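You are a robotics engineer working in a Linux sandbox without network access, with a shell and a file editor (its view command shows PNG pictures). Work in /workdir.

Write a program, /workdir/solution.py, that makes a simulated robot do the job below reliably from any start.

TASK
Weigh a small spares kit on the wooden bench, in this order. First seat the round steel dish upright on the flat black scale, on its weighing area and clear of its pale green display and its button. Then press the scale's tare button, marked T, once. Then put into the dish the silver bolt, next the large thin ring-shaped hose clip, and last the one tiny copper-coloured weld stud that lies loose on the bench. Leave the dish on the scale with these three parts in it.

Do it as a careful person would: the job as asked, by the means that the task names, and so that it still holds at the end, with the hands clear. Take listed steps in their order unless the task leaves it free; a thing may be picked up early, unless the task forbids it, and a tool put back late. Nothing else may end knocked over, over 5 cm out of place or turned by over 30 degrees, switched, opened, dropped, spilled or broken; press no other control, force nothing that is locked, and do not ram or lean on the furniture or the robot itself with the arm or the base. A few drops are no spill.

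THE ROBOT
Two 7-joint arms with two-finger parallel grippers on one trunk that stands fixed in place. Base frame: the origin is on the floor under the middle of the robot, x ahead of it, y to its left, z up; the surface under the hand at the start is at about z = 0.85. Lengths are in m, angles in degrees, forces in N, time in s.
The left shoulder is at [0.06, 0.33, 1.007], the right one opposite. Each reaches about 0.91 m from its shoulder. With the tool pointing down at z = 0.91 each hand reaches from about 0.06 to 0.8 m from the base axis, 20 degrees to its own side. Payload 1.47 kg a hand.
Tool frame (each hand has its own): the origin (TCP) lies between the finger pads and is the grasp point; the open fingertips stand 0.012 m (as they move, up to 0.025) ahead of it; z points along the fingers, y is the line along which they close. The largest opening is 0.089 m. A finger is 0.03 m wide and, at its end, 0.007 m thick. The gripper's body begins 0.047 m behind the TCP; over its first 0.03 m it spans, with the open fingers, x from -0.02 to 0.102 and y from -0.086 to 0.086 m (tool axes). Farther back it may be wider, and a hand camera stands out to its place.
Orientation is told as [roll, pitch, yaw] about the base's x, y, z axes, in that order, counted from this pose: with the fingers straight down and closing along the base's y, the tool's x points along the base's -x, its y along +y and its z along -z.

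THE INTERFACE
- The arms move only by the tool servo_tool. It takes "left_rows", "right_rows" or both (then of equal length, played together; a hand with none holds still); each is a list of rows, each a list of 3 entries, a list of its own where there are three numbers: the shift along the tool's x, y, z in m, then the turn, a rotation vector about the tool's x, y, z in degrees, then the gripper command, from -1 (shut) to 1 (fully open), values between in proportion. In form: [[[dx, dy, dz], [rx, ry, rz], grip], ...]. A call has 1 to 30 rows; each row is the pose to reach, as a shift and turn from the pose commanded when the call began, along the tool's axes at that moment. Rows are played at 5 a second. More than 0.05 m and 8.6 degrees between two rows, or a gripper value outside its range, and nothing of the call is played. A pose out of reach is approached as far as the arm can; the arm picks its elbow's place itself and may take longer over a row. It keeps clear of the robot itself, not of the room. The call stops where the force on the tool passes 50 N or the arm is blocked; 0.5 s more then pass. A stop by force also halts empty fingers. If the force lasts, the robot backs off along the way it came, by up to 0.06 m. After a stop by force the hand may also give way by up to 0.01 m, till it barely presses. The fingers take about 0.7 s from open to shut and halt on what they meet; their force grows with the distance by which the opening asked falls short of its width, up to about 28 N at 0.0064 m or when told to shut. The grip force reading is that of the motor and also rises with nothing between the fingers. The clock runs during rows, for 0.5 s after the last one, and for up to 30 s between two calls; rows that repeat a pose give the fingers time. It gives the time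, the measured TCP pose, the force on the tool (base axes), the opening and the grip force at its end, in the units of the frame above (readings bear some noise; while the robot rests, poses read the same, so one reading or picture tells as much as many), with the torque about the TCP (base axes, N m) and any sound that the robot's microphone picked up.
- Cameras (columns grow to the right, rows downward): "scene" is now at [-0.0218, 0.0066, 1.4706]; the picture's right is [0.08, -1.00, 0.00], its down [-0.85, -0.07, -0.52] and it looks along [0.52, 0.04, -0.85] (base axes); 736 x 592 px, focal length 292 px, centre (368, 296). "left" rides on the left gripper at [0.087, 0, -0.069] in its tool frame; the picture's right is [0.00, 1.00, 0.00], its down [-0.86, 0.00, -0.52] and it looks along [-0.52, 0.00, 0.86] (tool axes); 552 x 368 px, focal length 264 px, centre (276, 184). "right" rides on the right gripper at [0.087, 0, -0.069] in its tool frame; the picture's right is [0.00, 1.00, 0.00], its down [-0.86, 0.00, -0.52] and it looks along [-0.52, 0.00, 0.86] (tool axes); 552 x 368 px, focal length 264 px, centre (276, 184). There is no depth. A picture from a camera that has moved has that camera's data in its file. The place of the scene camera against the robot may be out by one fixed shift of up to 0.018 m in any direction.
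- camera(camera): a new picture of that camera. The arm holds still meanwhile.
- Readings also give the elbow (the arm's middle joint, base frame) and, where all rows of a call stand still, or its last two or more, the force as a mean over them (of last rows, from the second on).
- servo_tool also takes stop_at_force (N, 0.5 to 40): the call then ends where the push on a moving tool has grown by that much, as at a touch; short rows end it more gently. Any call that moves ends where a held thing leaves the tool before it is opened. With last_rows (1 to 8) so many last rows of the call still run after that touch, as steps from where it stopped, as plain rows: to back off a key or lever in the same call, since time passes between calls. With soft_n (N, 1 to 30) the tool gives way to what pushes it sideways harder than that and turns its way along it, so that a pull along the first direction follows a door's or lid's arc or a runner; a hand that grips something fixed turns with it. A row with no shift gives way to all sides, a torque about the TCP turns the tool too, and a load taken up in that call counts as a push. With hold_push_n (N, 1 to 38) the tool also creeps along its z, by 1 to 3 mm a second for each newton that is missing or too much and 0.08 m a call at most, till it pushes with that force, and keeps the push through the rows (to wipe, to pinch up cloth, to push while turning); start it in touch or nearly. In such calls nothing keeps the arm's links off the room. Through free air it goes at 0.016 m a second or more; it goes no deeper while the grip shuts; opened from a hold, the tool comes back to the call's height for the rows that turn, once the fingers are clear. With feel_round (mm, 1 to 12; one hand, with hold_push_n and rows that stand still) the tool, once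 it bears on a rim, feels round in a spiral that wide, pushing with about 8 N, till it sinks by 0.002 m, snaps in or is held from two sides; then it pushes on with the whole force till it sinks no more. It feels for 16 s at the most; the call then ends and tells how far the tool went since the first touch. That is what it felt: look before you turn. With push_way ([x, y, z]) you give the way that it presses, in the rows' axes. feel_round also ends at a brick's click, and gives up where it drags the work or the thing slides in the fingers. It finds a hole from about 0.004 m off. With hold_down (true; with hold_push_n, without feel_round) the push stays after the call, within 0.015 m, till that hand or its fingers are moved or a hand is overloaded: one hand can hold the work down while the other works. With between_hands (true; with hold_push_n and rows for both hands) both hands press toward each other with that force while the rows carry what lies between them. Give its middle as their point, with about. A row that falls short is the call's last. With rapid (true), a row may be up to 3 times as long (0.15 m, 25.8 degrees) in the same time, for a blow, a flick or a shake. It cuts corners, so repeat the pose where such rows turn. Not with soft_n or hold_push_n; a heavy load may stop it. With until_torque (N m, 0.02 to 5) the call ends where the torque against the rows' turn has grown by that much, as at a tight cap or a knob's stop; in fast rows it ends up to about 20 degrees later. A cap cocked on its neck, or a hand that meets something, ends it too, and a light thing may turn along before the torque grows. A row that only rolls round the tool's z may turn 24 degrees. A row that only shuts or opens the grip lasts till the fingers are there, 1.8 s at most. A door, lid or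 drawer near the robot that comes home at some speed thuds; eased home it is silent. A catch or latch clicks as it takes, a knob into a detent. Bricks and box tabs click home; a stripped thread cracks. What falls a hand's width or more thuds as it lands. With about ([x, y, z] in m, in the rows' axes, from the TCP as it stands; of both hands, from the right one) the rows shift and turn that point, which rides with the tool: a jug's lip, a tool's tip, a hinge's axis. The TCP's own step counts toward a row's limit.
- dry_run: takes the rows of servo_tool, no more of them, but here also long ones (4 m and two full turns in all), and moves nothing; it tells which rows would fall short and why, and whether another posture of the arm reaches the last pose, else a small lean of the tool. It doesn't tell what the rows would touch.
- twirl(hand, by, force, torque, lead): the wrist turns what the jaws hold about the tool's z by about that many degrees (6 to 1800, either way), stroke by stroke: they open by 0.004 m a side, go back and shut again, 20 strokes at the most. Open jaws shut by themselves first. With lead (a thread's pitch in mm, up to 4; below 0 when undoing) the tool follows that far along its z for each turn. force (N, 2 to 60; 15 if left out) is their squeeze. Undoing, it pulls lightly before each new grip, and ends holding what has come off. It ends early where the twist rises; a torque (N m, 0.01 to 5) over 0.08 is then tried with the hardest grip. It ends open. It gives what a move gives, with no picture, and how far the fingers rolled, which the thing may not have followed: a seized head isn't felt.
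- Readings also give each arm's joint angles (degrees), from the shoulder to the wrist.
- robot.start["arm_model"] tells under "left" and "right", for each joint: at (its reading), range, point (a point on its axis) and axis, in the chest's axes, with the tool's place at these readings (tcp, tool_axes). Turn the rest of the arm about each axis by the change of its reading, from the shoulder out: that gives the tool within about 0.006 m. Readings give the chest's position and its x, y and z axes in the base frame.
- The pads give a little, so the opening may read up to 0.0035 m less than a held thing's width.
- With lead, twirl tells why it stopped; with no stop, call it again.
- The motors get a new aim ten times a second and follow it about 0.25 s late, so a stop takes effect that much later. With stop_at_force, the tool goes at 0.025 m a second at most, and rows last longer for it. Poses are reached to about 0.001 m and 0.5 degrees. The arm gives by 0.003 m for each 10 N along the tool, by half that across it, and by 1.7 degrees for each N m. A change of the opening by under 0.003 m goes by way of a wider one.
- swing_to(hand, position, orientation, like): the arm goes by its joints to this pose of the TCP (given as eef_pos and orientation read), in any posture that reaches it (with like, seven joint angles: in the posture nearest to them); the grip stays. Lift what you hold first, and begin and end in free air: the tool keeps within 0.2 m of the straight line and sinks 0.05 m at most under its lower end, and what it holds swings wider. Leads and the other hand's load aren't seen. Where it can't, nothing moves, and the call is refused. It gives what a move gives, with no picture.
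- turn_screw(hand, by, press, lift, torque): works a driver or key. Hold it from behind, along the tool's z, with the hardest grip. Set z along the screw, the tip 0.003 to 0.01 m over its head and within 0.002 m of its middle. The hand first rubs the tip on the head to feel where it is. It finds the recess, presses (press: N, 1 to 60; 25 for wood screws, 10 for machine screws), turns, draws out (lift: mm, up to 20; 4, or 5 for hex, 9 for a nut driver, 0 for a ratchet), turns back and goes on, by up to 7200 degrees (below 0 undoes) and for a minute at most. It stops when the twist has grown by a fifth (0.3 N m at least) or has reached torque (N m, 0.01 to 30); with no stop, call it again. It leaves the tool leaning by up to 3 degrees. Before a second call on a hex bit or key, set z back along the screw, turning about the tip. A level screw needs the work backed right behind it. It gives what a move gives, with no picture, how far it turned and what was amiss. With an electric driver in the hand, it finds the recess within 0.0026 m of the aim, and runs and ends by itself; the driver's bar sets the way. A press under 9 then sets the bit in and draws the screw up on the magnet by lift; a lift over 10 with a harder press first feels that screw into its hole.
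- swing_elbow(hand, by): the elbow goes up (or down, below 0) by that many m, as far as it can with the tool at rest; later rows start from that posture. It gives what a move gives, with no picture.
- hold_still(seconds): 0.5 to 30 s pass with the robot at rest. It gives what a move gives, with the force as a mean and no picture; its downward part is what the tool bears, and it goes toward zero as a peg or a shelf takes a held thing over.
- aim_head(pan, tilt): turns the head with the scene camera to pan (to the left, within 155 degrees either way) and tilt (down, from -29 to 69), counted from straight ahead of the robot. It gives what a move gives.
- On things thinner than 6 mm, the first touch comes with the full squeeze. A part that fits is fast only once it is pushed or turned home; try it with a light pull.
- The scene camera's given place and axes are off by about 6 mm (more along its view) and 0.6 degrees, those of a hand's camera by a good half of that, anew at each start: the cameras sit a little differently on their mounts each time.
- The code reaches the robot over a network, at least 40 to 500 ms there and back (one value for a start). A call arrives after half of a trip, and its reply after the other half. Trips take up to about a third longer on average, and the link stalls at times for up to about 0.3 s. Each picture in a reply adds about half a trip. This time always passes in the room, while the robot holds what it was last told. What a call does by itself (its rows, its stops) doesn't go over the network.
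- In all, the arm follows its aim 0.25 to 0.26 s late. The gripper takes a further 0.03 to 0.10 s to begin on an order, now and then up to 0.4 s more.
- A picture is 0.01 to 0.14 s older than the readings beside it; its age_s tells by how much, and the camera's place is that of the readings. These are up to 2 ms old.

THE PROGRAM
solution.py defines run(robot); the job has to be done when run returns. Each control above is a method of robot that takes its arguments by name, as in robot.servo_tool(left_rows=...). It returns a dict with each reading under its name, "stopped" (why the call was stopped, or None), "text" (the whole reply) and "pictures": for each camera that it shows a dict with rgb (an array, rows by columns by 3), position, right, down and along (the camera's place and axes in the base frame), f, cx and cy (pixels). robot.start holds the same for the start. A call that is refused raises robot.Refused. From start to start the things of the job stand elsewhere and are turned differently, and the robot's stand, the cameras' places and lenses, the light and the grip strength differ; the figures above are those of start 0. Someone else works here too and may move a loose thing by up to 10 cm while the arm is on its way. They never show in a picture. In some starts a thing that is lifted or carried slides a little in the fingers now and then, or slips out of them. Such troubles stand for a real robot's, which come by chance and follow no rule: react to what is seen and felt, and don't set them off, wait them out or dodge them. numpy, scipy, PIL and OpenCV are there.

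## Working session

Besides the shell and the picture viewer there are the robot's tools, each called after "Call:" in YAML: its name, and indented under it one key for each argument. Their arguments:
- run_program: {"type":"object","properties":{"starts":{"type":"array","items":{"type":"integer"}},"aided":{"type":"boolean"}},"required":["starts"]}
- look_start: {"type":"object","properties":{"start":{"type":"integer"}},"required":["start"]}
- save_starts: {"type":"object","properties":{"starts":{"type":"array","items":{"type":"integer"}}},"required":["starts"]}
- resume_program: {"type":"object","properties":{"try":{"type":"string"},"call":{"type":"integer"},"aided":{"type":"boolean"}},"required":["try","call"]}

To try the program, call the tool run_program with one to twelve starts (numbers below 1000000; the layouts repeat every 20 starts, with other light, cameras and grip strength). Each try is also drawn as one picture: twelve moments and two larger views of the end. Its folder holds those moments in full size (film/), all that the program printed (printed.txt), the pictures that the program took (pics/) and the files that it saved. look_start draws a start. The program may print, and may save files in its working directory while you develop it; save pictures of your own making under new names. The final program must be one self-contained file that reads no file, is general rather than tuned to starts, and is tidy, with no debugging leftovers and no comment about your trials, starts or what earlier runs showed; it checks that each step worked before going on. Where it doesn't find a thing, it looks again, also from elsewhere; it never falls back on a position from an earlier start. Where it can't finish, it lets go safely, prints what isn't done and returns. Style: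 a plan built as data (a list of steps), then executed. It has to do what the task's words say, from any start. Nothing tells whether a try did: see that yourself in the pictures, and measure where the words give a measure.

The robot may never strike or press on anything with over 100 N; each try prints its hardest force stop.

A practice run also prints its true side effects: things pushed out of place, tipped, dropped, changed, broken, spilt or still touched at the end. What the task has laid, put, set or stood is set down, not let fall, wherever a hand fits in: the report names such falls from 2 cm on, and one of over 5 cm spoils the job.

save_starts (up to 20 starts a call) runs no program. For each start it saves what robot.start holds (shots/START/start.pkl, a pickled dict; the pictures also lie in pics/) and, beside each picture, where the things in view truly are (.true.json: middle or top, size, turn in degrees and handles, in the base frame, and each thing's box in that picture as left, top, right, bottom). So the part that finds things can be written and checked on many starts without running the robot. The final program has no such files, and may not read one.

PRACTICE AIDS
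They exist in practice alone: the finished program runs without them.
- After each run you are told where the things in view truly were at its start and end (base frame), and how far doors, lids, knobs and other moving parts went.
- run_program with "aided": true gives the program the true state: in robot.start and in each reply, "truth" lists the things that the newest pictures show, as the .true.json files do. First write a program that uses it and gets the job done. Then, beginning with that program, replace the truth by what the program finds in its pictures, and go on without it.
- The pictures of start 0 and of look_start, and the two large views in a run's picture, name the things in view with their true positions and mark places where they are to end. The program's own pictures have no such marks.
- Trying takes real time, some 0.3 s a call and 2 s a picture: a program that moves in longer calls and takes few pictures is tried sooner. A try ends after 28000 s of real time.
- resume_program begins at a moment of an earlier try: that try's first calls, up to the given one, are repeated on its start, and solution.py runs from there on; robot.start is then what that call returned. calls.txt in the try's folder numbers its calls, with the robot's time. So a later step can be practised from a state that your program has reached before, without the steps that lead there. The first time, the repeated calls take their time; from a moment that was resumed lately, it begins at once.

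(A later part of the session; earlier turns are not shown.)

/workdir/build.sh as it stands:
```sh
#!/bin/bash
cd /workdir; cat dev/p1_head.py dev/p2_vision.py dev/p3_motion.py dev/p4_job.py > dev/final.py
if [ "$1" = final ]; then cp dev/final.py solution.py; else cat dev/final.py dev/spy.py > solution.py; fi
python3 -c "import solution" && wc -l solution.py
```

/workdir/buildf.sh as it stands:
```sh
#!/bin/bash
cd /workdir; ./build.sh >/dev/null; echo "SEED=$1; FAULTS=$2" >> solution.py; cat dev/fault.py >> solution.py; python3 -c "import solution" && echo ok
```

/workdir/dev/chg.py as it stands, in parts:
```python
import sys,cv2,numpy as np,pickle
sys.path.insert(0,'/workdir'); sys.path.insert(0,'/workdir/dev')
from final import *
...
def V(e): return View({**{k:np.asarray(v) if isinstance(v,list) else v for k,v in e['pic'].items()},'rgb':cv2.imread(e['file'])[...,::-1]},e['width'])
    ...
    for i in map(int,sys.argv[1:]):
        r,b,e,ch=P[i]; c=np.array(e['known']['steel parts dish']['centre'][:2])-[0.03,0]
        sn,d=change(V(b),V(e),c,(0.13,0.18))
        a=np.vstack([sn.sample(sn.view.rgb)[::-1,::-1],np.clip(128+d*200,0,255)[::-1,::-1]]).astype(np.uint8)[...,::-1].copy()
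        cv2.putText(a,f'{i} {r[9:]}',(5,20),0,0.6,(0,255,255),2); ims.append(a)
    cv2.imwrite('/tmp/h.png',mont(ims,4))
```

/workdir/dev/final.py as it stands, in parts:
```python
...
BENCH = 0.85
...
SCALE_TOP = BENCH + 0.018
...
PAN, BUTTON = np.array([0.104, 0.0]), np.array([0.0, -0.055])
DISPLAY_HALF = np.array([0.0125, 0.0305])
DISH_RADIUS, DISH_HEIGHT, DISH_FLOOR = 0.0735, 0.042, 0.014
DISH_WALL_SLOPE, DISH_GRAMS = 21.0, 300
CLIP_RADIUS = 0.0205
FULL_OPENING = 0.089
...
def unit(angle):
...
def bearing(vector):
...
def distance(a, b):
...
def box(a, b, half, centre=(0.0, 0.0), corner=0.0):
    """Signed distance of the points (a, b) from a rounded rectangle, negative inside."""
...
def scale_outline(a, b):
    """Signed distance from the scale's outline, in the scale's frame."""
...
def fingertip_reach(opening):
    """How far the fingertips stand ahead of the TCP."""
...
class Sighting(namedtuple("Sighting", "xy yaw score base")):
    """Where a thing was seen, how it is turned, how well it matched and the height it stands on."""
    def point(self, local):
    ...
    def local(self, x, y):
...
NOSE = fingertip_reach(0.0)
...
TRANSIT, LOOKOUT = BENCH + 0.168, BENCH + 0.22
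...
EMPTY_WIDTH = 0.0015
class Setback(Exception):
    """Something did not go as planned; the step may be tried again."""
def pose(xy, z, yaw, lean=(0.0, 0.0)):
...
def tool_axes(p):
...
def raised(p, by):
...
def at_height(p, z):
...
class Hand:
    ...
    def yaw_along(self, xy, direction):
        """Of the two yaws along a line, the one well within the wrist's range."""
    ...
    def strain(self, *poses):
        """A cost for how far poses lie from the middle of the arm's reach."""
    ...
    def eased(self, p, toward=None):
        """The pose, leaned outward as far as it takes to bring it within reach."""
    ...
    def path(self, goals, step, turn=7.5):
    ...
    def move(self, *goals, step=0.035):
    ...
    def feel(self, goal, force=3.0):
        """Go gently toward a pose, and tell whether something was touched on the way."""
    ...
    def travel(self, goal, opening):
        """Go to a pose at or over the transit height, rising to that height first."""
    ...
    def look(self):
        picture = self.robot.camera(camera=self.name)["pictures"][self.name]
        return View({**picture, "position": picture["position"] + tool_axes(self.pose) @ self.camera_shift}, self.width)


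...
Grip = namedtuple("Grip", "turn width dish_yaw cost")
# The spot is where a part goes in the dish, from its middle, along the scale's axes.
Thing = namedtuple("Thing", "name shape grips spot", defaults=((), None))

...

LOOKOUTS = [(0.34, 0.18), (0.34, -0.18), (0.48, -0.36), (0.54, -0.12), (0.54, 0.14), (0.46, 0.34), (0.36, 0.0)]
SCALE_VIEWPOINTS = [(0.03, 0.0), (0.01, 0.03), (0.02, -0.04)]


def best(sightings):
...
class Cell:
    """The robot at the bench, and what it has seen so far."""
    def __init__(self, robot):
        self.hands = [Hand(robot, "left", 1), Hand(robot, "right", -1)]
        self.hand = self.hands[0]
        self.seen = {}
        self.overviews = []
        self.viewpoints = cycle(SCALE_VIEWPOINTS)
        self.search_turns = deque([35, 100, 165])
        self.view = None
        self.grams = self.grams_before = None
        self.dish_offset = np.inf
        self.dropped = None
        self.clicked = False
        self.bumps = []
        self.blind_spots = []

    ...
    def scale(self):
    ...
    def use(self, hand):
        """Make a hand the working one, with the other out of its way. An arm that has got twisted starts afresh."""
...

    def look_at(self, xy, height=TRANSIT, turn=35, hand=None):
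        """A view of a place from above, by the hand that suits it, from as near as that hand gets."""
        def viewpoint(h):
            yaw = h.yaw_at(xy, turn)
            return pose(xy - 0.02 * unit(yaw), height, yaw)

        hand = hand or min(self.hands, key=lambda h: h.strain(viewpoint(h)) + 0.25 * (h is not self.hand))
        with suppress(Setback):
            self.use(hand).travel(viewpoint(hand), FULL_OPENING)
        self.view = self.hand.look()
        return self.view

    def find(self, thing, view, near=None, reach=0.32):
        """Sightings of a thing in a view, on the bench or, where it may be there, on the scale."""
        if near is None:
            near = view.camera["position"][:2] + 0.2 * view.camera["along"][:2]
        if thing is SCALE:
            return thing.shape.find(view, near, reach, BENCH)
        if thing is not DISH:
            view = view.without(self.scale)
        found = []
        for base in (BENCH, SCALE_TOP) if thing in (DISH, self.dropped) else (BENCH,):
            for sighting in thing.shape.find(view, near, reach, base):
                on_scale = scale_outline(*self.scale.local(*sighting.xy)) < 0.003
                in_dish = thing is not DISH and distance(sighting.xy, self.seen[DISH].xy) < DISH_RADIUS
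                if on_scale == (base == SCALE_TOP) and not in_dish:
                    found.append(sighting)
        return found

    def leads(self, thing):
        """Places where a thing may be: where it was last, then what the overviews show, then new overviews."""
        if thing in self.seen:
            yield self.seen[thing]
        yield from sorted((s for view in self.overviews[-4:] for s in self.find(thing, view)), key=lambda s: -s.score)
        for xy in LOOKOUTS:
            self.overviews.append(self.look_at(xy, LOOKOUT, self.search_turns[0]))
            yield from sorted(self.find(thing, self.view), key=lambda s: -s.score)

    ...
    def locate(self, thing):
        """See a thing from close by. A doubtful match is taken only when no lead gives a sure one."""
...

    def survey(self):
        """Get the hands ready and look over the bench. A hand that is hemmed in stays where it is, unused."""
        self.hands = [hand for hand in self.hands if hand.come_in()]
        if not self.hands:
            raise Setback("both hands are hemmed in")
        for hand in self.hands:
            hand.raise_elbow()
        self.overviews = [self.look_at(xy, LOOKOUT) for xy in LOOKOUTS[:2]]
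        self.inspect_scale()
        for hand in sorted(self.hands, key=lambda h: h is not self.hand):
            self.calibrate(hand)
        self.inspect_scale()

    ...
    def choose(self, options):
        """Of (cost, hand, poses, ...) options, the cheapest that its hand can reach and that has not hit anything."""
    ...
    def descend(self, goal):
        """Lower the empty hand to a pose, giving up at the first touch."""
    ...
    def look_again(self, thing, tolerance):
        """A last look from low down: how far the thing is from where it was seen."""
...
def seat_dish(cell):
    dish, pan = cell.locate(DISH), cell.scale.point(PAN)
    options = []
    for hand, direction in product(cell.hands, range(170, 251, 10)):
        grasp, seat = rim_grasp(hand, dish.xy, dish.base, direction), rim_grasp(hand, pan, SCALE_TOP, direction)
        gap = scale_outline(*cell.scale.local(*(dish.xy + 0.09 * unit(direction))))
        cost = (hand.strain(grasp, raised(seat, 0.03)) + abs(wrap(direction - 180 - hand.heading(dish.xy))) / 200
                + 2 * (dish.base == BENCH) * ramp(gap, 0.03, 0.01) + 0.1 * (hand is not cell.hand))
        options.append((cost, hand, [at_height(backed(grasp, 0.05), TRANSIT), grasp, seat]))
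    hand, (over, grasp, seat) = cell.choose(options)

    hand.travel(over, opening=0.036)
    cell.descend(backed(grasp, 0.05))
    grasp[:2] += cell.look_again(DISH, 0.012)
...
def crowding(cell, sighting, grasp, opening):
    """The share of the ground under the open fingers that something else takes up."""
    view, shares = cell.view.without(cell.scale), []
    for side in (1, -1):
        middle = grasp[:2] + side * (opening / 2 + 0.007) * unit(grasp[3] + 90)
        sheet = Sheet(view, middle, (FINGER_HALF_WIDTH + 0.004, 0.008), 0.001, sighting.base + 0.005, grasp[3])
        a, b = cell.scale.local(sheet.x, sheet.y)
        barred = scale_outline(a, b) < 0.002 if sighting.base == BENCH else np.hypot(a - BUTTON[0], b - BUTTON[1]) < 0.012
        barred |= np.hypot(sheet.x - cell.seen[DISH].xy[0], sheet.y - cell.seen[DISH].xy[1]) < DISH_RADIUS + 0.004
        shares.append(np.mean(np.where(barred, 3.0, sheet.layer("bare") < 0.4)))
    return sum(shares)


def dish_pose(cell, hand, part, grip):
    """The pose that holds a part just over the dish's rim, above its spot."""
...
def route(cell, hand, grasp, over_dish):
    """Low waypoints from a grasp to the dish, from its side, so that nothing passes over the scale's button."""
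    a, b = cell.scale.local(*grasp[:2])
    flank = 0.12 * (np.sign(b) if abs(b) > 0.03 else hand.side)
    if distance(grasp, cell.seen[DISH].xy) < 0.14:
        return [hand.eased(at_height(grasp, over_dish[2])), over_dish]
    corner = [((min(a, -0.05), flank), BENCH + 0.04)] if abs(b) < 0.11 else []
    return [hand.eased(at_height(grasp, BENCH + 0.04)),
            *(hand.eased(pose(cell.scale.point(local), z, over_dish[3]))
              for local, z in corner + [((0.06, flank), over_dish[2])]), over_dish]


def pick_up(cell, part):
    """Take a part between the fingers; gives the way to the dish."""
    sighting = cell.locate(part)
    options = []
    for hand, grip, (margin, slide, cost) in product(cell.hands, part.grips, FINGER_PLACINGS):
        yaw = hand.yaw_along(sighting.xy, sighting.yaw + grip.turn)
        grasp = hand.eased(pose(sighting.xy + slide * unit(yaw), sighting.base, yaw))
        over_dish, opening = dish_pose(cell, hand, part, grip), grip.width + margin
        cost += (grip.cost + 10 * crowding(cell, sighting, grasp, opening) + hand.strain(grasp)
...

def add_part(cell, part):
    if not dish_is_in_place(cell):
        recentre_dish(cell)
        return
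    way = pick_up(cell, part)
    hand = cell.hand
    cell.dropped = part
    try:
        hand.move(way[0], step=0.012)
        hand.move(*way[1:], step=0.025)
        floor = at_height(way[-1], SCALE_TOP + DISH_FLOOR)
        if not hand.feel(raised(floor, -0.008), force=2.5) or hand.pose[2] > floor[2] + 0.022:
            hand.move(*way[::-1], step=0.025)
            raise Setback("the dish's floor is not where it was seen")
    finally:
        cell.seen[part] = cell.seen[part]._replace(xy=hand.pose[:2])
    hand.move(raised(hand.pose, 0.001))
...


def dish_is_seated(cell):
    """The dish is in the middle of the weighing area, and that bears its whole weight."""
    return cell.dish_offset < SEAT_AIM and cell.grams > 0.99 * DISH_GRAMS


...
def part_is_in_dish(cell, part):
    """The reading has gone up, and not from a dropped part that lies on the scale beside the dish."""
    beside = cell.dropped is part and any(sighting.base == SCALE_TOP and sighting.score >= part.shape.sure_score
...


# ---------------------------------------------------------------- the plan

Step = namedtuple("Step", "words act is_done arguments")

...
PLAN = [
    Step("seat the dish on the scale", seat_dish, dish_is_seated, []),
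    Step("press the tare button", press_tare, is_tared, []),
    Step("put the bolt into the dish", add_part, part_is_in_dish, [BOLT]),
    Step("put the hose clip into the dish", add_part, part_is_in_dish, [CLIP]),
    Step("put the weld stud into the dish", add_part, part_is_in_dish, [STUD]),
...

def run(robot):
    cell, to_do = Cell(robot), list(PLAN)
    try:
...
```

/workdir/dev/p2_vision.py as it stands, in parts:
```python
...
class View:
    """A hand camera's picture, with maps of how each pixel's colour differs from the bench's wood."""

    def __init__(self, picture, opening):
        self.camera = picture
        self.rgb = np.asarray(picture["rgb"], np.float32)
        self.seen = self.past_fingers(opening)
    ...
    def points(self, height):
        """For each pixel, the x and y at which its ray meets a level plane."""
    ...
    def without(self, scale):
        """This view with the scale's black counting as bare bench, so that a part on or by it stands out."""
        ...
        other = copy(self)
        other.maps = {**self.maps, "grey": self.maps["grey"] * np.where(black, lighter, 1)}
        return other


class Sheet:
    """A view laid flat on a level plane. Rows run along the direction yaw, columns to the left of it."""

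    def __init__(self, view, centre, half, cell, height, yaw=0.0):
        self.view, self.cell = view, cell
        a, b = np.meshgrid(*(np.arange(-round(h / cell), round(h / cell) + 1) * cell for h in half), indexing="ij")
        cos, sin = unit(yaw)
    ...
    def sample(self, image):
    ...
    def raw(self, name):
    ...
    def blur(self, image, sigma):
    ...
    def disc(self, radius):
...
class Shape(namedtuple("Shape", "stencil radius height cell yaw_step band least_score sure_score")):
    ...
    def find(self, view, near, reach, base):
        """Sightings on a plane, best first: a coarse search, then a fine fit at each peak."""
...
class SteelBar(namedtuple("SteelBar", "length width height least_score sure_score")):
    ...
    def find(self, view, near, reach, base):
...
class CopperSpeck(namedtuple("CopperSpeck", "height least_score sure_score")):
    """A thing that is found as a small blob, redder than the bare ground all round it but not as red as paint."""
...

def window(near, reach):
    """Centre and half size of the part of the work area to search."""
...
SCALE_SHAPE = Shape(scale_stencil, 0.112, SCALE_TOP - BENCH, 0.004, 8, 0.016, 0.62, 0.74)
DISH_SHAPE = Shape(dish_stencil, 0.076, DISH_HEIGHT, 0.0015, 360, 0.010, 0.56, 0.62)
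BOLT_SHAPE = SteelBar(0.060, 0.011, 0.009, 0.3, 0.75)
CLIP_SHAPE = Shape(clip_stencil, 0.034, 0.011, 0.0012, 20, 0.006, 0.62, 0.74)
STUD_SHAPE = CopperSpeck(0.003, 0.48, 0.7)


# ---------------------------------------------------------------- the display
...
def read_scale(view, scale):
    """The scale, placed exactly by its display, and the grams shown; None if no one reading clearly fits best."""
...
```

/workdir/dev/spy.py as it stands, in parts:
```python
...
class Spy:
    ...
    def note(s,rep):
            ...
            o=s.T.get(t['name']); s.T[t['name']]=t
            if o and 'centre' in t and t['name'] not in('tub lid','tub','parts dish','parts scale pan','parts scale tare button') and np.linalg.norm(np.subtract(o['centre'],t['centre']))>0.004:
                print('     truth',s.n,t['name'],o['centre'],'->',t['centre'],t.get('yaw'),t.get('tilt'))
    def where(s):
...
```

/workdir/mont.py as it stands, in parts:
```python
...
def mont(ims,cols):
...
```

View /tmp/h.png

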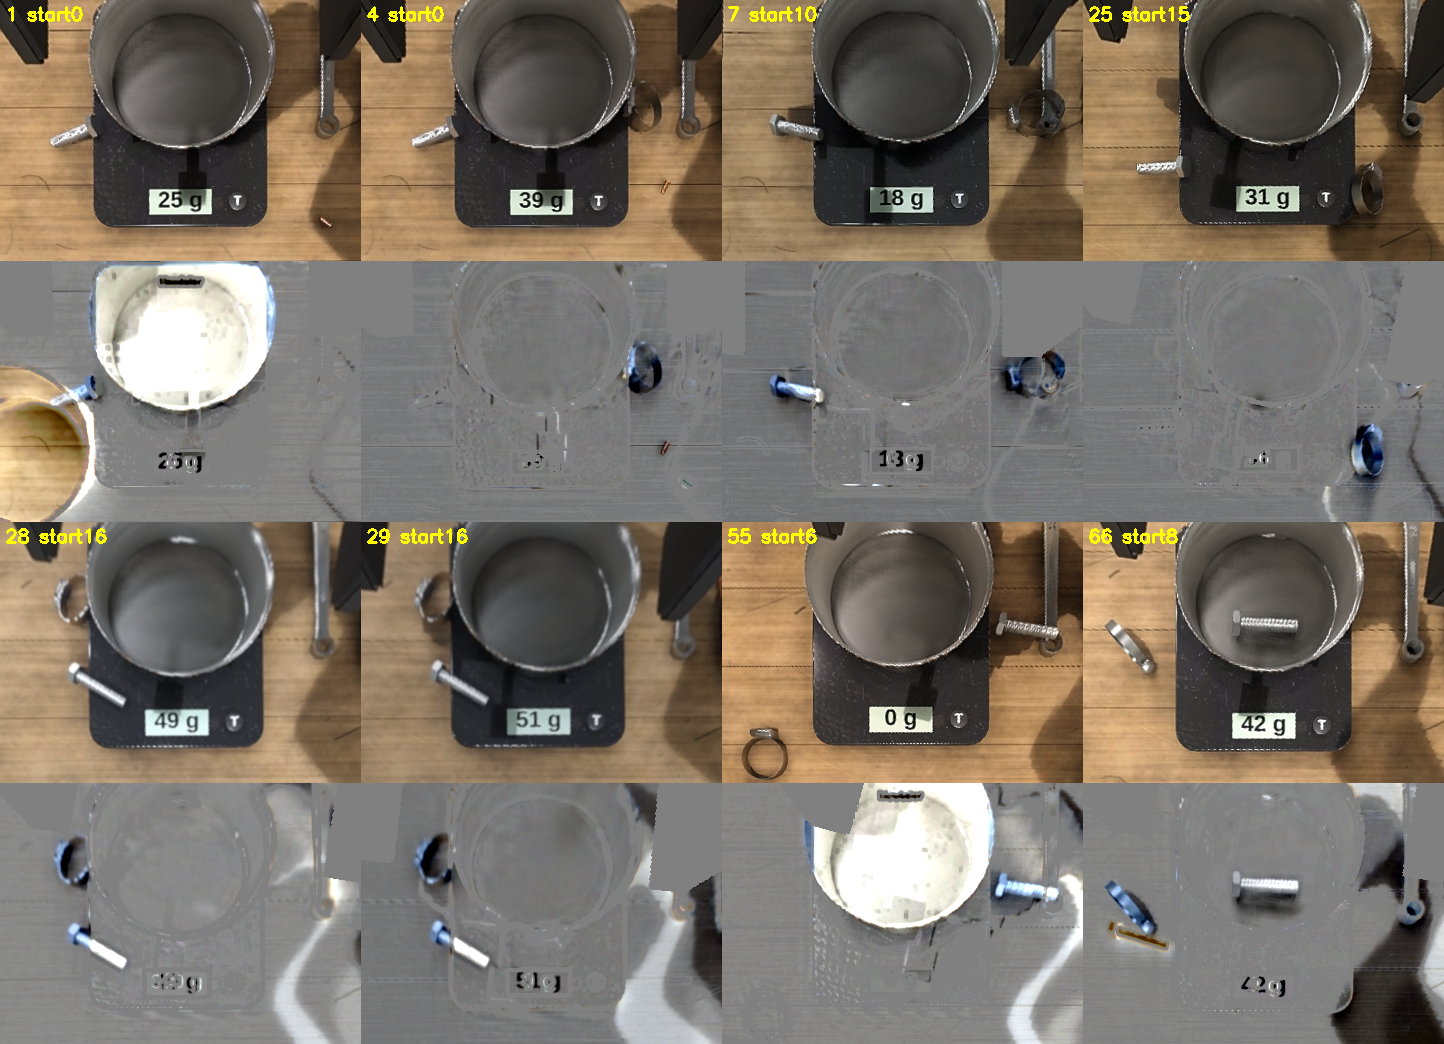

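```bash
cd /workdir && mkdir -p dev/old && cp dev/p*_*.py dev/old/ && python3 - <<'E'
import re
p='dev/p2_vision.py'; s=open(p).read()
s=s.replace('''        other.maps = {**self.maps, "grey": self.maps["grey"] * np.where(black, lighter, 1)}
        return other
''','''        other.maps = {**self.maps, "grey": self.maps["grey"] * np.where(black, lighter, 1)}
        return other

    def around(self, scale, dish):
        """The same, and blind to the inside of the dish and to the display, whose looks change as the job goes on."""
        other = copy(self.without(scale))
        other.seen = (self.seen & (np.hypot(*dish.local(*self.points(SCALE_TOP + DISH_HEIGHT))) > DISH_RADIUS + 0.002)
                      & (box(*scale.local(*self.points(SCALE_TOP)), DISPLAY_HALF) > 0.003))
        return other
''')
s=s.replace('''def window(near, reach):''','''class Tint(namedtuple("Tint", "colour least_gain least_area")):
    """How a part, in whatever way it lies, changes the colour of the ground that it has fallen on."""

    def patch(self, before, now, near, height):
        """The points of the nearest patch that has taken on the tint between two views from one pose, or None."""
        old, new = (Sheet(view, near, (0.15, 0.15), 0.001, height) for view in (before, now))
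        ground = np.maximum(cv2.dilate(old.raw(self.colour), old.disc(0.002)), 0)
        tinted = (new.blur(new.raw(self.colour) - ground, 0.001) > self.least_gain) & old.seen & new.seen
        count, labels = cv2.connectedComponents(cv2.dilate(tinted.astype(np.uint8), new.disc(0.005)))
        patches = [np.c_[new.x[tinted], new.y[tinted]][labels[tinted] == label] for label in range(1, count)]
        patches = [p for p in patches if len(p) * new.cell ** 2 > self.least_area and np.ptp(p, axis=0).max() < 0.085]
        return min(patches, key=lambda p: distance(p.mean(0), near), default=None)


def window(near, reach):''')
s=s.replace('''STUD_SHAPE = CopperSpeck(0.003, 0.48, 0.7)
''','''STUD_SHAPE = CopperSpeck(0.003, 0.48, 0.7)
STEEL, COPPER = Tint("grey", 0.22, 1.0e-4), Tint("red", 0.07, 1.2e-5)
''')
open(p,'w').write(s)
E
./build.sh >/dev/null; cat > dev/chg2.py <<'E'
import sys,cv2,numpy as np,pickle
sys.path.insert(0,'/workdir'); sys.path.insert(0,'/workdir/dev')
from final import *
from chg import P,V
from mont import mont
ims=[]
for i,(r,b,e,ch) in enumerate(P):
    k=e['known']; d=k['steel parts dish']
    if np.linalg.norm(np.subtract(b['known']['steel parts dish']['centre'],d['centre']))>0.004 or d['centre'][2]<0.88: continue
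    vb,vn=V(b),V(e); sc=best(SCALE_SHAPE.find(vn,k['parts scale tare button']['centre'][:2],0.08,BENCH)); rd=read_scale(vn,sc); sc=rd.scale if rd else sc
    dish=best(DISH_SHAPE.find(vn,sc.point(PAN),0.03,SCALE_TOP))
    wb,wn=vb.around(sc,dish),vn.around(sc,dish)
    c=sc.point((0.07,0)); sh=Sheet(vn,c,(0.13,0.18),0.001,BENCH+0.009); im=sh.sample(vn.rgb).astype(np.uint8).copy(); txt=[]
    for t,col in((STEEL,(0,255,0)),(COPPER,(0,255,255))):
        for bb in(0.1,-0.1):
            p=t.patch(wb,wn,sc.point((0.07,bb)),BENCH+0.009)
            if p is not None:
                ij=np.round((p-c)/0.001+[130,180]).astype(int); ok=(ij>=0).all(1)&(ij<im.shape[:2]).all(1); im[ij[ok,0],ij[ok,1]]=col
                n=min(k,key=lambda n:distance(k[n].get('centre',(9,9)),p.mean(0)))
                txt.append(f"{t.colour} {len(p)} {n} {1000*distance(k[n]['centre'],(p.min(0)+p.max(0))/2):.0f}mm")
    print(i,r[9:],ch,sorted(set(txt)))
    if i in map(int,sys.argv[1:]):
        a=im[::-1,::-1,::-1].copy(); cv2.putText(a,f'{i} {r[9:]}',(5,20),0,0.6,(0,255,255),2); ims.append(a)
if ims: cv2.imwrite('/tmp/h.png',mont(ims,4))
E
python3 dev/chg2.py 3 4 7 24 25 28 29 33 37 50 57 66
```

```text
2 start0 ['bolt'] ['grey 678 bolt 10mm']
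3 start0 ['bolt', 'hose clip'] ['grey 360 hose clip 8mm', 'grey 631 bolt 12mm']
4 start0 ['hose clip', 'weld stud'] ['grey 164 hose clip 14mm', 'red 33 weld stud 2mm']
7 start10 ['bolt', 'hose clip'] ['grey 231 hose clip 22mm', 'grey 712 bolt 14mm']
10 start11 ['hose clip'] ['grey 136 parts scale tare button 53mm', 'grey 317 hose clip 4mm']
11 start11 ['hose clip', 'weld stud'] []
12 start11 [] ['red 591 cross screwdriver 91mm']
13 start11 [] ['red 359 cross screwdriver 85mm']
14 start11 [] []
15 start12 ['bolt'] []
16 start12 ['bolt', 'hose clip', 'weld stud'] []
17 start12 ['hose clip', 'weld stud'] ['grey 210 spanner 55mm', 'red 72 weld stud 3mm']
23 start15 ['bolt', 'hose clip'] ['grey 493 bolt 9mm']
24 start15 ['bolt', 'hose clip'] ['grey 232 hose clip 14mm', 'grey 530 bolt 7mm']
25 start15 ['hose clip'] ['grey 641 hose clip 7mm']
26 start15 ['hose clip', 'weld stud'] ['grey 258 hose clip 15mm', 'red 88 weld stud 3mm']
27 start15 ['hose clip', 'weld stud'] ['grey 151 spanner 77mm', 'red 60 hose clip 17mm']
28 start16 ['bolt', 'hose clip'] ['grey 911 bolt 11mm', 'red 73 cross screwdriver 88mm']
29 start16 ['bolt', 'hose clip', 'weld stud'] ['grey 888 bolt 11mm', 'red 49 cross screwdriver 86mm']
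31 start18 ['bolt'] []
32 start18 ['bolt', 'hose clip', 'weld stud'] ['red 129 weld stud 7mm']
33 start18 ['hose clip', 'weld stud'] ['red 30 weld stud 7mm']
34 start19 ['bolt'] ['grey 708 bolt 3mm']
35 start19 ['bolt'] []
36 start19 ['bolt', 'hose clip'] ['grey 203 hose clip 20mm']
37 start19 ['hose clip', 'weld stud'] ['red 13 weld stud 5mm']
38 start19 ['weld stud'] ['red 30 weld stud 3mm']
39 start19 [] []
40 start19 [] ['grey 161 cross screwdriver 78mm']
41 start19 [] []
42 start19 [] []
47 start2 ['bolt'] []
48 start2 ['bolt', 'hose clip'] ['grey 457 hose clip 17mm']
49 start2 ['bolt', 'hose clip'] []
50 start2 ['hose clip', 'weld stud'] ['red 88 weld stud 9mm']
52 start4 ['bolt', 'hose clip'] ['red 24 bolt 52mm']
53 start4 ['hose clip', 'weld stud'] ['red 46 weld stud 4mm']
54 start4 ['hose clip', 'weld stud'] ['red 13 bolt 27mm', 'red 15 bolt 27mm']
56 start6 ['bolt'] ['grey 787 bolt 8mm']
57 start6 ['bolt'] ['grey 382 bolt 19mm']
58 start6 [] ['red 44 bolt 25mm']
59 start6 [] ['red 76 cross screwdriver 85mm']
60 start6 [] ['red 111 bolt 26mm']
61 start6 [] []
62 start6 [] ['red 18 steel parts dish 69mm']
63 start6 [] []
64 start6 [] []
65 start8 ['bolt'] ['grey 804 bolt 3mm', 'red 553 cross screwdriver 89mm']
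66 start8 ['bolt', 'hose clip'] ['grey 879 hose clip 11mm']
67 start8 [] []
68 start8 [] []
69 start8 [] []
70 start8 [] []
71 start8 [] []
72 start8 [] []
```

View /tmp/h.png

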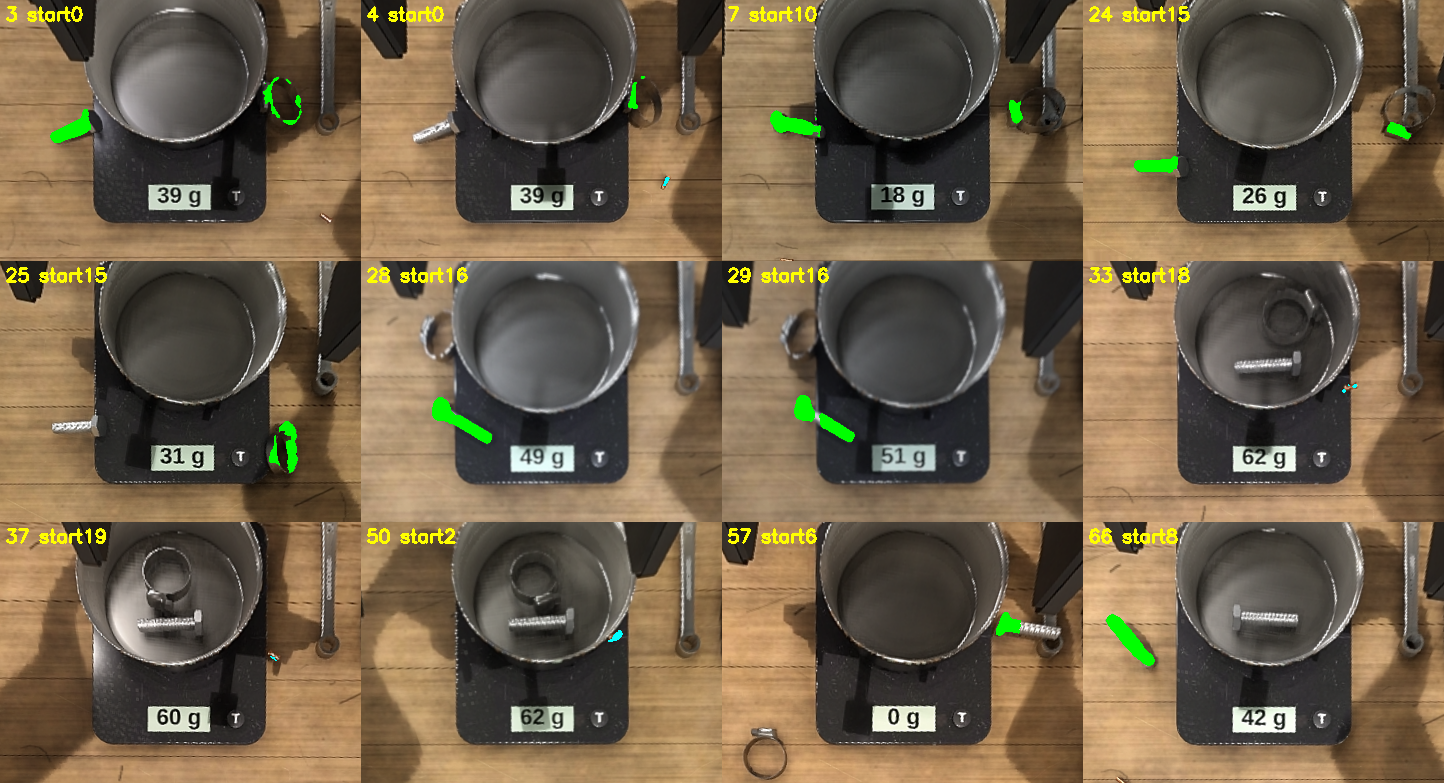

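```bash
cd /workdir && python3 - <<'E'
p='dev/p2_vision.py'; s=open(p).read()
a=s.index('class Tint('); b=s.index('def window(near')
s=s[:a]+'''class Tint(namedtuple("Tint", "colour least_gain least_area mirrors")):
    """How a part, in whatever way it lies, changes the colour of the ground that it has fallen on.

    Of a part that mirrors the wood only some takes on the tint; the rest shows as fine changes in brightness.
    """

    def patch(self, before, now, near, height):
        """The points of the nearest patch that has taken on the tint between two views from one pose, or None."""
        old, new = (Sheet(view, near, (0.15, 0.15), 0.001, height) for view in (before, now))
        seen, slack = old.seen & new.seen, old.disc(0.002)
        gain = new.raw(self.colour) - np.maximum(cv2.dilate(old.raw(self.colour), slack), 0)
        changed = tinted = (new.blur(gain, 0.001) > self.least_gain) & seen
        if self.mirrors:
            light = new.raw("light")
            change = light - np.clip(light, cv2.erode(old.raw("light"), slack), cv2.dilate(old.raw("light"), slack))
            broad = cv2.morphologyEx(np.abs(change), cv2.MORPH_OPEN, new.disc(0.012))
            changed = tinted | (np.abs(change) - 2 * broad > 0.2) & seen
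        count, labels = cv2.connectedComponents(cv2.dilate(changed.astype(np.uint8), new.disc(0.003)))
        patches = []
        for label in np.nonzero(np.bincount(labels[tinted], minlength=count) * new.cell ** 2 > self.least_area)[0]:
            points = np.c_[new.x[changed], new.y[changed]][labels[changed] == label]
            middle = points[tinted[changed][labels[changed] == label]].mean(0)
            patches.append(points[np.linalg.norm(points - middle, axis=1) < 0.05])
        return min(patches, key=lambda points: distance(points.mean(0), near), default=None)


'''+s[b:]
s=s.replace('STEEL, COPPER = Tint("grey", 0.22, 1.0e-4), Tint("red", 0.07, 1.2e-5)','STEEL, COPPER = Tint("grey", 0.22, 8e-5, True), Tint("red", 0.07, 1.2e-5, False)')
open(p,'w').write(s)
E
./build.sh >/dev/null; python3 dev/chg2.py 4 7 10 17 24 26 27 28 36 48 57 66 | grep grey | sed "s/'red [^']*'//g"
```

```text
2 start0 ['bolt'] ['grey 945 bolt 9mm']
3 start0 ['bolt', 'hose clip'] ['grey 1180 bolt 11mm', 'grey 1568 hose clip 7mm']
4 start0 ['hose clip', 'weld stud'] ['grey 990 hose clip 5mm', ]
7 start10 ['bolt', 'hose clip'] ['grey 1040 bolt 8mm', 'grey 1534 hose clip 9mm']
10 start11 ['hose clip'] ['grey 166 parts scale tare button 50mm', 'grey 966 hose clip 3mm']
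11 start11 ['hose clip', 'weld stud'] ['grey 1389 spanner 20mm']
17 start12 ['hose clip', 'weld stud'] ['grey 413 spanner 54mm', ]
23 start15 ['bolt', 'hose clip'] ['grey 755 bolt 1mm']
24 start15 ['bolt', 'hose clip'] ['grey 1380 hose clip 11mm', 'grey 746 bolt 1mm']
25 start15 ['hose clip'] ['grey 1625 hose clip 8mm']
26 start15 ['hose clip', 'weld stud'] ['grey 976 hose clip 2mm', ]
27 start15 ['hose clip', 'weld stud'] ['grey 747 spanner 67mm', ]
28 start16 ['bolt', 'hose clip'] ['grey 992 bolt 11mm', ]
29 start16 ['bolt', 'hose clip', 'weld stud'] ['grey 1000 bolt 10mm', ]
34 start19 ['bolt'] ['grey 1019 bolt 7mm']
36 start19 ['bolt', 'hose clip'] ['grey 1092 hose clip 1mm']
40 start19 [] ['grey 1045 cross screwdriver 58mm']
48 start2 ['bolt', 'hose clip'] ['grey 1686 hose clip 30mm']
56 start6 ['bolt'] ['grey 1345 bolt 8mm']
57 start6 ['bolt'] ['grey 956 bolt 27mm']
65 start8 ['bolt'] ['grey 1151 bolt 1mm', ]
66 start8 ['bolt', 'hose clip'] ['grey 1398 hose clip 3mm']
```

View /tmp/h.png

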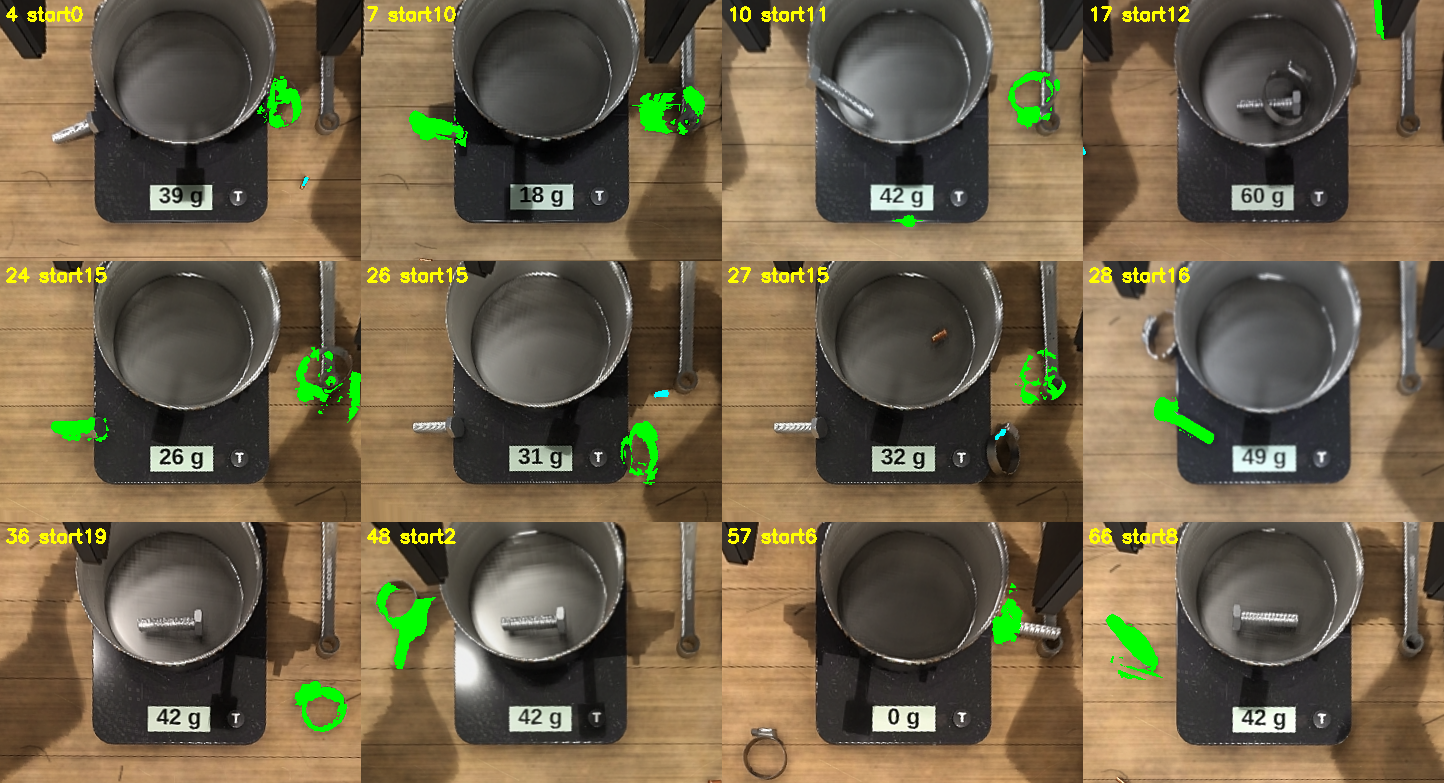

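```bash
cd /workdir && python3 - <<'E'
p='dev/p2_vision.py'; s=open(p).read()
s=s.replace('STEEL, COPPER = Tint("grey", 0.22, 8e-5, True), Tint("red", 0.07, 1.2e-5, False)','''BOLT_TINT = Tint("grey", 0.25, 2.2e-4, False)
CLIP_TINT = Tint("grey", 0.18, 6e-5, True)
STUD_TINT = Tint("red", 0.07, 1.2e-5, False)''')
s=s.replace('''    def __init__(self, picture, opening):
        self.camera = picture
''','''    def __init__(self, picture, opening, hand=None, hand_pose=None):
        self.camera, self.hand, self.hand_pose = picture, hand, hand_pose
''')
open(p,'w').write(s)

p='dev/p3_motion.py'; s=open(p).read()
s=s.replace('''        return View({**picture, "position": picture["position"] + tool_axes(self.pose) @ self.camera_shift}, self.width)''',
'''        position = picture["position"] + tool_axes(self.pose) @ self.camera_shift
        return View({**picture, "position": position}, self.width, self, self.pose)''')
open(p,'w').write(s)

p='dev/p4_job.py'; s=open(p).read()
def rep(a,b):
    global s
    assert s.count(a)==1,a
    s=s.replace(a,b)
a=s.index('Thing = namedtuple'); b=s.index('LOOKOUTS =')
s=s[:a]+'''Thing = namedtuple("Thing", "name shape tint grams spot grips", defaults=(None, None, None, ()))

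SCALE = Thing("scale", SCALE_SHAPE)
DISH = Thing("dish", DISH_SHAPE, grams=300)
BOLT = Thing("bolt", BOLT_SHAPE, BOLT_TINT, 42, (-0.026, 0.0), (Grip(0, 0.010, 90, 0.0), Grip(90, 0.058, 15, 1.5)))
CLIP = Thing("hose clip", CLIP_SHAPE, CLIP_TINT, 18, (0.017, 0.008),
             (Grip(0, 0.042, 20, 0.0), Grip(30, 0.042, 20, 0.2), Grip(-30, 0.042, 20, 0.2), Grip(90, 0.049, 20, 1.0)))
STUD = Thing("weld stud", STUD_SHAPE, STUD_TINT, 2, (0.006, -0.033), (Grip(0, 0.006, 60, 0.0), Grip(90, 0.013, 60, 0.8)))

# How much wider than a part the fingers open, and how far they stand off its middle along their width; each at a cost.
MARGINS = [(0.024, 0.0), (0.012, 0.4)]
SLIDES = [(0.0, 0.0), (0.008, 0.3), (-0.008, 0.3), (0.013, 1.6), (-0.013, 1.6)]

'''+s[b:]
rep('''SCALE_VIEWPOINTS = [(0.03, 0.0), (0.01, 0.03), (0.02, -0.04)]
''','''SCALE_VIEWPOINTS = [(0.03, 0.0), (0.01, 0.03), (0.02, -0.04)]
SCALE_FLANKS = [(0.09, 0.12), (0.09, -0.12)]
''')
rep('''        self.dropped = None
        self.clicked''','''        self.dropped = None
        self.before_fall = []
        self.clicked''')
rep('''    def look_at(self, xy, height=TRANSIT''','''    def off_scale(self, xy):
        """How far a place lies outside the scale's outline."""
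        return scale_outline(*self.scale.local(*xy))

    def look_from(self, hand, place):
        """A view from a pose, or from as near to it as the hand gets."""
        with suppress(Setback):
            self.use(hand).travel(place, FULL_OPENING)
        self.view = self.hand.look()
        return self.view

    def look_at(self, xy, height=TRANSIT''')
rep('''by the hand that suits it, from as near as that hand gets."""''','''by the hand that suits it."""''')
rep('''        with suppress(Setback):
            self.use(hand).travel(viewpoint(hand), FULL_OPENING)
        self.view = self.hand.look()
        return self.view

    def find''','''        return self.look_from(hand, viewpoint(hand))

    def find''')
a=s.index('        """Sightings of a thing in a view'); b=s.index('    def leads')
s=s[:a]+'''        """Sightings of a thing in a view: on the bench, and of the dish also on the scale."""
        if near is None:
            near = view.camera["position"][:2] + 0.2 * view.camera["along"][:2]
        if thing is SCALE:
            return thing.shape.find(view, near, reach, BENCH)
        view, bases = (view, (BENCH, SCALE_TOP)) if thing is DISH else (view.without(self.scale), (BENCH,))
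        return [sighting for base in bases for sighting in thing.shape.find(view, near, reach, base)
                if (self.off_scale(sighting.xy) < 0.003) == (base == SCALE_TOP)]

'''+s[b:]
rep('''    def survey(self):''','''    def trace(self, part):
        """A dropped part outside the dish, and its outline, from what has changed since the views before its fall."""
        near = self.seen[part].xy
        for before in sorted(self.before_fall, key=lambda view: distance(view.hand_pose, near)):
            now = self.look_from(before.hand, before.hand_pose)
            views = [view.around(self.scale, self.seen[DISH]) for view in (before, now)]
            for base in (BENCH, SCALE_TOP):
                points = part.tint.patch(*views, near, base + part.shape.height)
                if points is None:
                    break
                xy = np.array(cv2.minAreaRect(points.astype(np.float32))[0])
                if base == SCALE_TOP or self.off_scale(xy) > 0:
                    self.seen[part] = Sighting(xy, self.scale.yaw, 0.0, base)
                    return points - xy
        return None

    def survey(self):''')
rep('''        gap = scale_outline(*cell.scale.local(*(dish.xy + 0.09 * unit(direction))))''','''        gap = cell.off_scale(dish.xy + 0.09 * unit(direction))''')
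rep('''        a, b = cell.scale.local(sheet.x, sheet.y)
        barred = scale_outline(a, b) < 0.002 if sighting.base == BENCH else np.hypot(a - BUTTON[0], b - BUTTON[1]) < 0.012
        barred |= np.hypot(sheet.x - cell.seen[DISH].xy[0], sheet.y - cell.seen[DISH].xy[1]) < DISH_RADIUS + 0.004
''','''        a, b = cell.scale.local(sheet.x, sheet.y)
        barred = ((np.hypot(*cell.seen[DISH].local(sheet.x, sheet.y)) < DISH_RADIUS + 0.004)
                  | (np.hypot(a - BUTTON[0], b - BUTTON[1]) < 0.012)
                  | (scale_outline(a, b) < 0.002) & (sighting.base == BENCH))
''')
rep('''    if distance(grasp, cell.seen[DISH].xy) < 0.14:
        return [hand.eased(at_height(grasp, over_dish[2])), over_dish]
''','''    if distance(grasp, cell.seen[DISH].xy) < 0.14:
        # The rise slants away from the dish, whose rim may overhang the part, and goes on till a tilted part is clear.
        away = grasp[:2] + 0.02 * unit(bearing(grasp[:2] - cell.seen[DISH].xy))
        rise = hand.eased(pose(away, over_dish[2] + 0.012, grasp[3], grasp[4:]))
        return [rise, raised(over_dish, 0.012)]
''')
a=s.index('def pick_up'); b=s.index('def add_part')
s=s[:a]+'''def awkward_grips(cell, part):
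    """Grips fitted to the outline of a dropped part that is not seen lying flat and free; else none."""
    outline = cell.trace(part)
    if outline is None:
        return []
    xy, yaw = cell.seen[part][:2]
    match = best(cell.find(part, cell.look_at(xy), xy, 0.03))
    if match and match.score >= part.shape.sure_score and cell.off_scale(match.xy) > 0.035:
        return []
    widths = {turn: min(2 * np.abs(outline @ unit(yaw + turn + 90)).max(), 0.065) for turn in range(0, 180, 15)}
    return [min(part.grips, key=lambda grip: abs(grip.width - width))._replace(turn=turn, width=width, cost=width / 0.02)
            for turn, width in widths.items()]


def plan_grasp(cell, part, grips):
    """The hand, its poses from over the part to over the dish, the width to be held and the opening."""
    sighting, options = cell.seen[part], []
    for hand, grip, (margin, margin_cost), (slide, slide_cost) in product(cell.hands, grips, MARGINS, SLIDES):
        yaw = hand.yaw_along(sighting.xy, sighting.yaw + grip.turn)
        grasp = hand.eased(pose(sighting.xy + slide * unit(yaw), sighting.base, yaw))
        over_dish, opening = dish_pose(cell, hand, part, grip), grip.width + margin
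        cost = (grip.cost + margin_cost + slide_cost + 10 * crowding(cell, sighting, grasp, opening)
                + hand.strain(grasp) + np.hypot(*over_dish[4:]) / 40 + 0.1 * (hand is not cell.hand))
        poses = [hand.eased(at_height(grasp, TRANSIT)), grasp, *route(cell, hand, grasp, over_dish)]
        options.append((cost, hand, poses, grip.width, opening))
    return cell.choose(options)


def pick_up(cell, part):
    """Take a part between the fingers; gives the way to the dish."""
    awkward = cell.dropped is part and awkward_grips(cell, part)
    if not awkward:
        cell.locate(part)
    if cell.dropped is not part:
        cell.before_fall.append(cell.view)
    cell.view = cell.view.without(cell.scale)
    hand, (over, grasp, *way), width, opening = plan_grasp(cell, part, awkward or part.grips)

    hand.travel(over, opening)
    cell.descend(raised(grasp, 0.035))
    if not awkward:
        across = unit(grasp[3] + 90)
        grasp[:2] += across * (across @ cell.look_again(part, 0.016))
    hand.move(raised(grasp, 0.025))
    ground = grasp[2] + fingertip_reach(opening) - NOSE
    hand.feel(at_height(grasp, ground - 0.008))
    slack = (0.010 if awkward else 0.004) + opening * np.sin(np.radians(np.hypot(*grasp[4:]))) / 2
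    if hand.pose[2] > ground + slack:
        cell.bumps.append(grasp)
        raise Setback("a finger came down on something")
    # The fingertips swing forward as they shut.
    hand.move(raised(hand.pose, max(fingertip_reach(width) - fingertip_reach(opening), 0) + 0.0006))
    hand.grip(0)
    if not (EMPTY_WIDTH if awkward else width / 2) < hand.width < width + 0.012:
        cell.bumps.append(grasp)
        raise Setback(f"the fingers did not close on the {part.name}")
    return way


'''+s[b:]
rep('''    view, shares = cell.view.without(cell.scale), []
''','''    shares = []
''')
rep('sheet = Sheet(view, middle,','sheet = Sheet(cell.view, middle,')
rep('''        return
    way = pick_up(cell, part)
''','''        return
    if cell.dropped is not part:
        cell.before_fall = [cell.look_at(cell.scale.point(flank)) for flank in SCALE_FLANKS]
    way = pick_up(cell, part)
''')
rep('0.99 * DISH_GRAMS','0.99 * DISH.grams')
a=s.index('    """The reading has gone up'); b=s.index('\n\n# ---------------------------------------------------------------- the plan')
s=s[:a]+'''    """The reading has gone up by the part's weight, and not from a dropped part that lies beside the dish."""
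    if cell.grams - cell.grams_before < part.grams - 1:
        return False
    return cell.dropped is not part or cell.trace(part) is None or cell.off_scale(cell.seen[part].xy) > 0.005
'''+s[b:]
open(p,'w').write(s)
p='dev/p1_head.py'; s=open(p).read()
rep('''DISH_WALL_SLOPE, DISH_GRAMS = 21.0, 300''','''DISH_WALL_SLOPE = 21.0''')
open(p,'w').write(s)
p='dev/spy.py'; s=open(p).read()
rep('''def run(robot):''','''_tr=Cell.trace
def _spy_tr(self,part):
    o=_tr(self,part); q=self.seen[part]
    print('     TRACE',part.name,None if o is None else (q.xy.round(3),np.round(self.scale.local(*q.xy),3),q.base,len(o),np.ptp(o,axis=0).round(3))); return o
Cell.trace=_spy_tr
_pg=plan_grasp
def plan_grasp(cell,part,grips):
    t=time.process_time(); r=_pg(cell,part,grips); print('     PLAN',len(grips),r[0].name,r[1][1].round(3),round(r[2],3),round(r[3],3),'cpu',round(time.process_time()-t,1)); return r
def run(robot):''')
open(p,'w').write(s)
E
./buildf.sh 1 "['bolt','hose clip','weld stud']"; awk 'length>120' dev/final.py
```

```text
ok
STUD = Thing("weld stud", STUD_SHAPE, STUD_TINT, 2, (0.006, -0.033), (Grip(0, 0.006, 60, 0.0), Grip(90, 0.013, 60, 0.8)))
    return [min(part.grips, key=lambda grip: abs(grip.width - width))._replace(turn=turn, width=width, cost=width / 0.02)
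```

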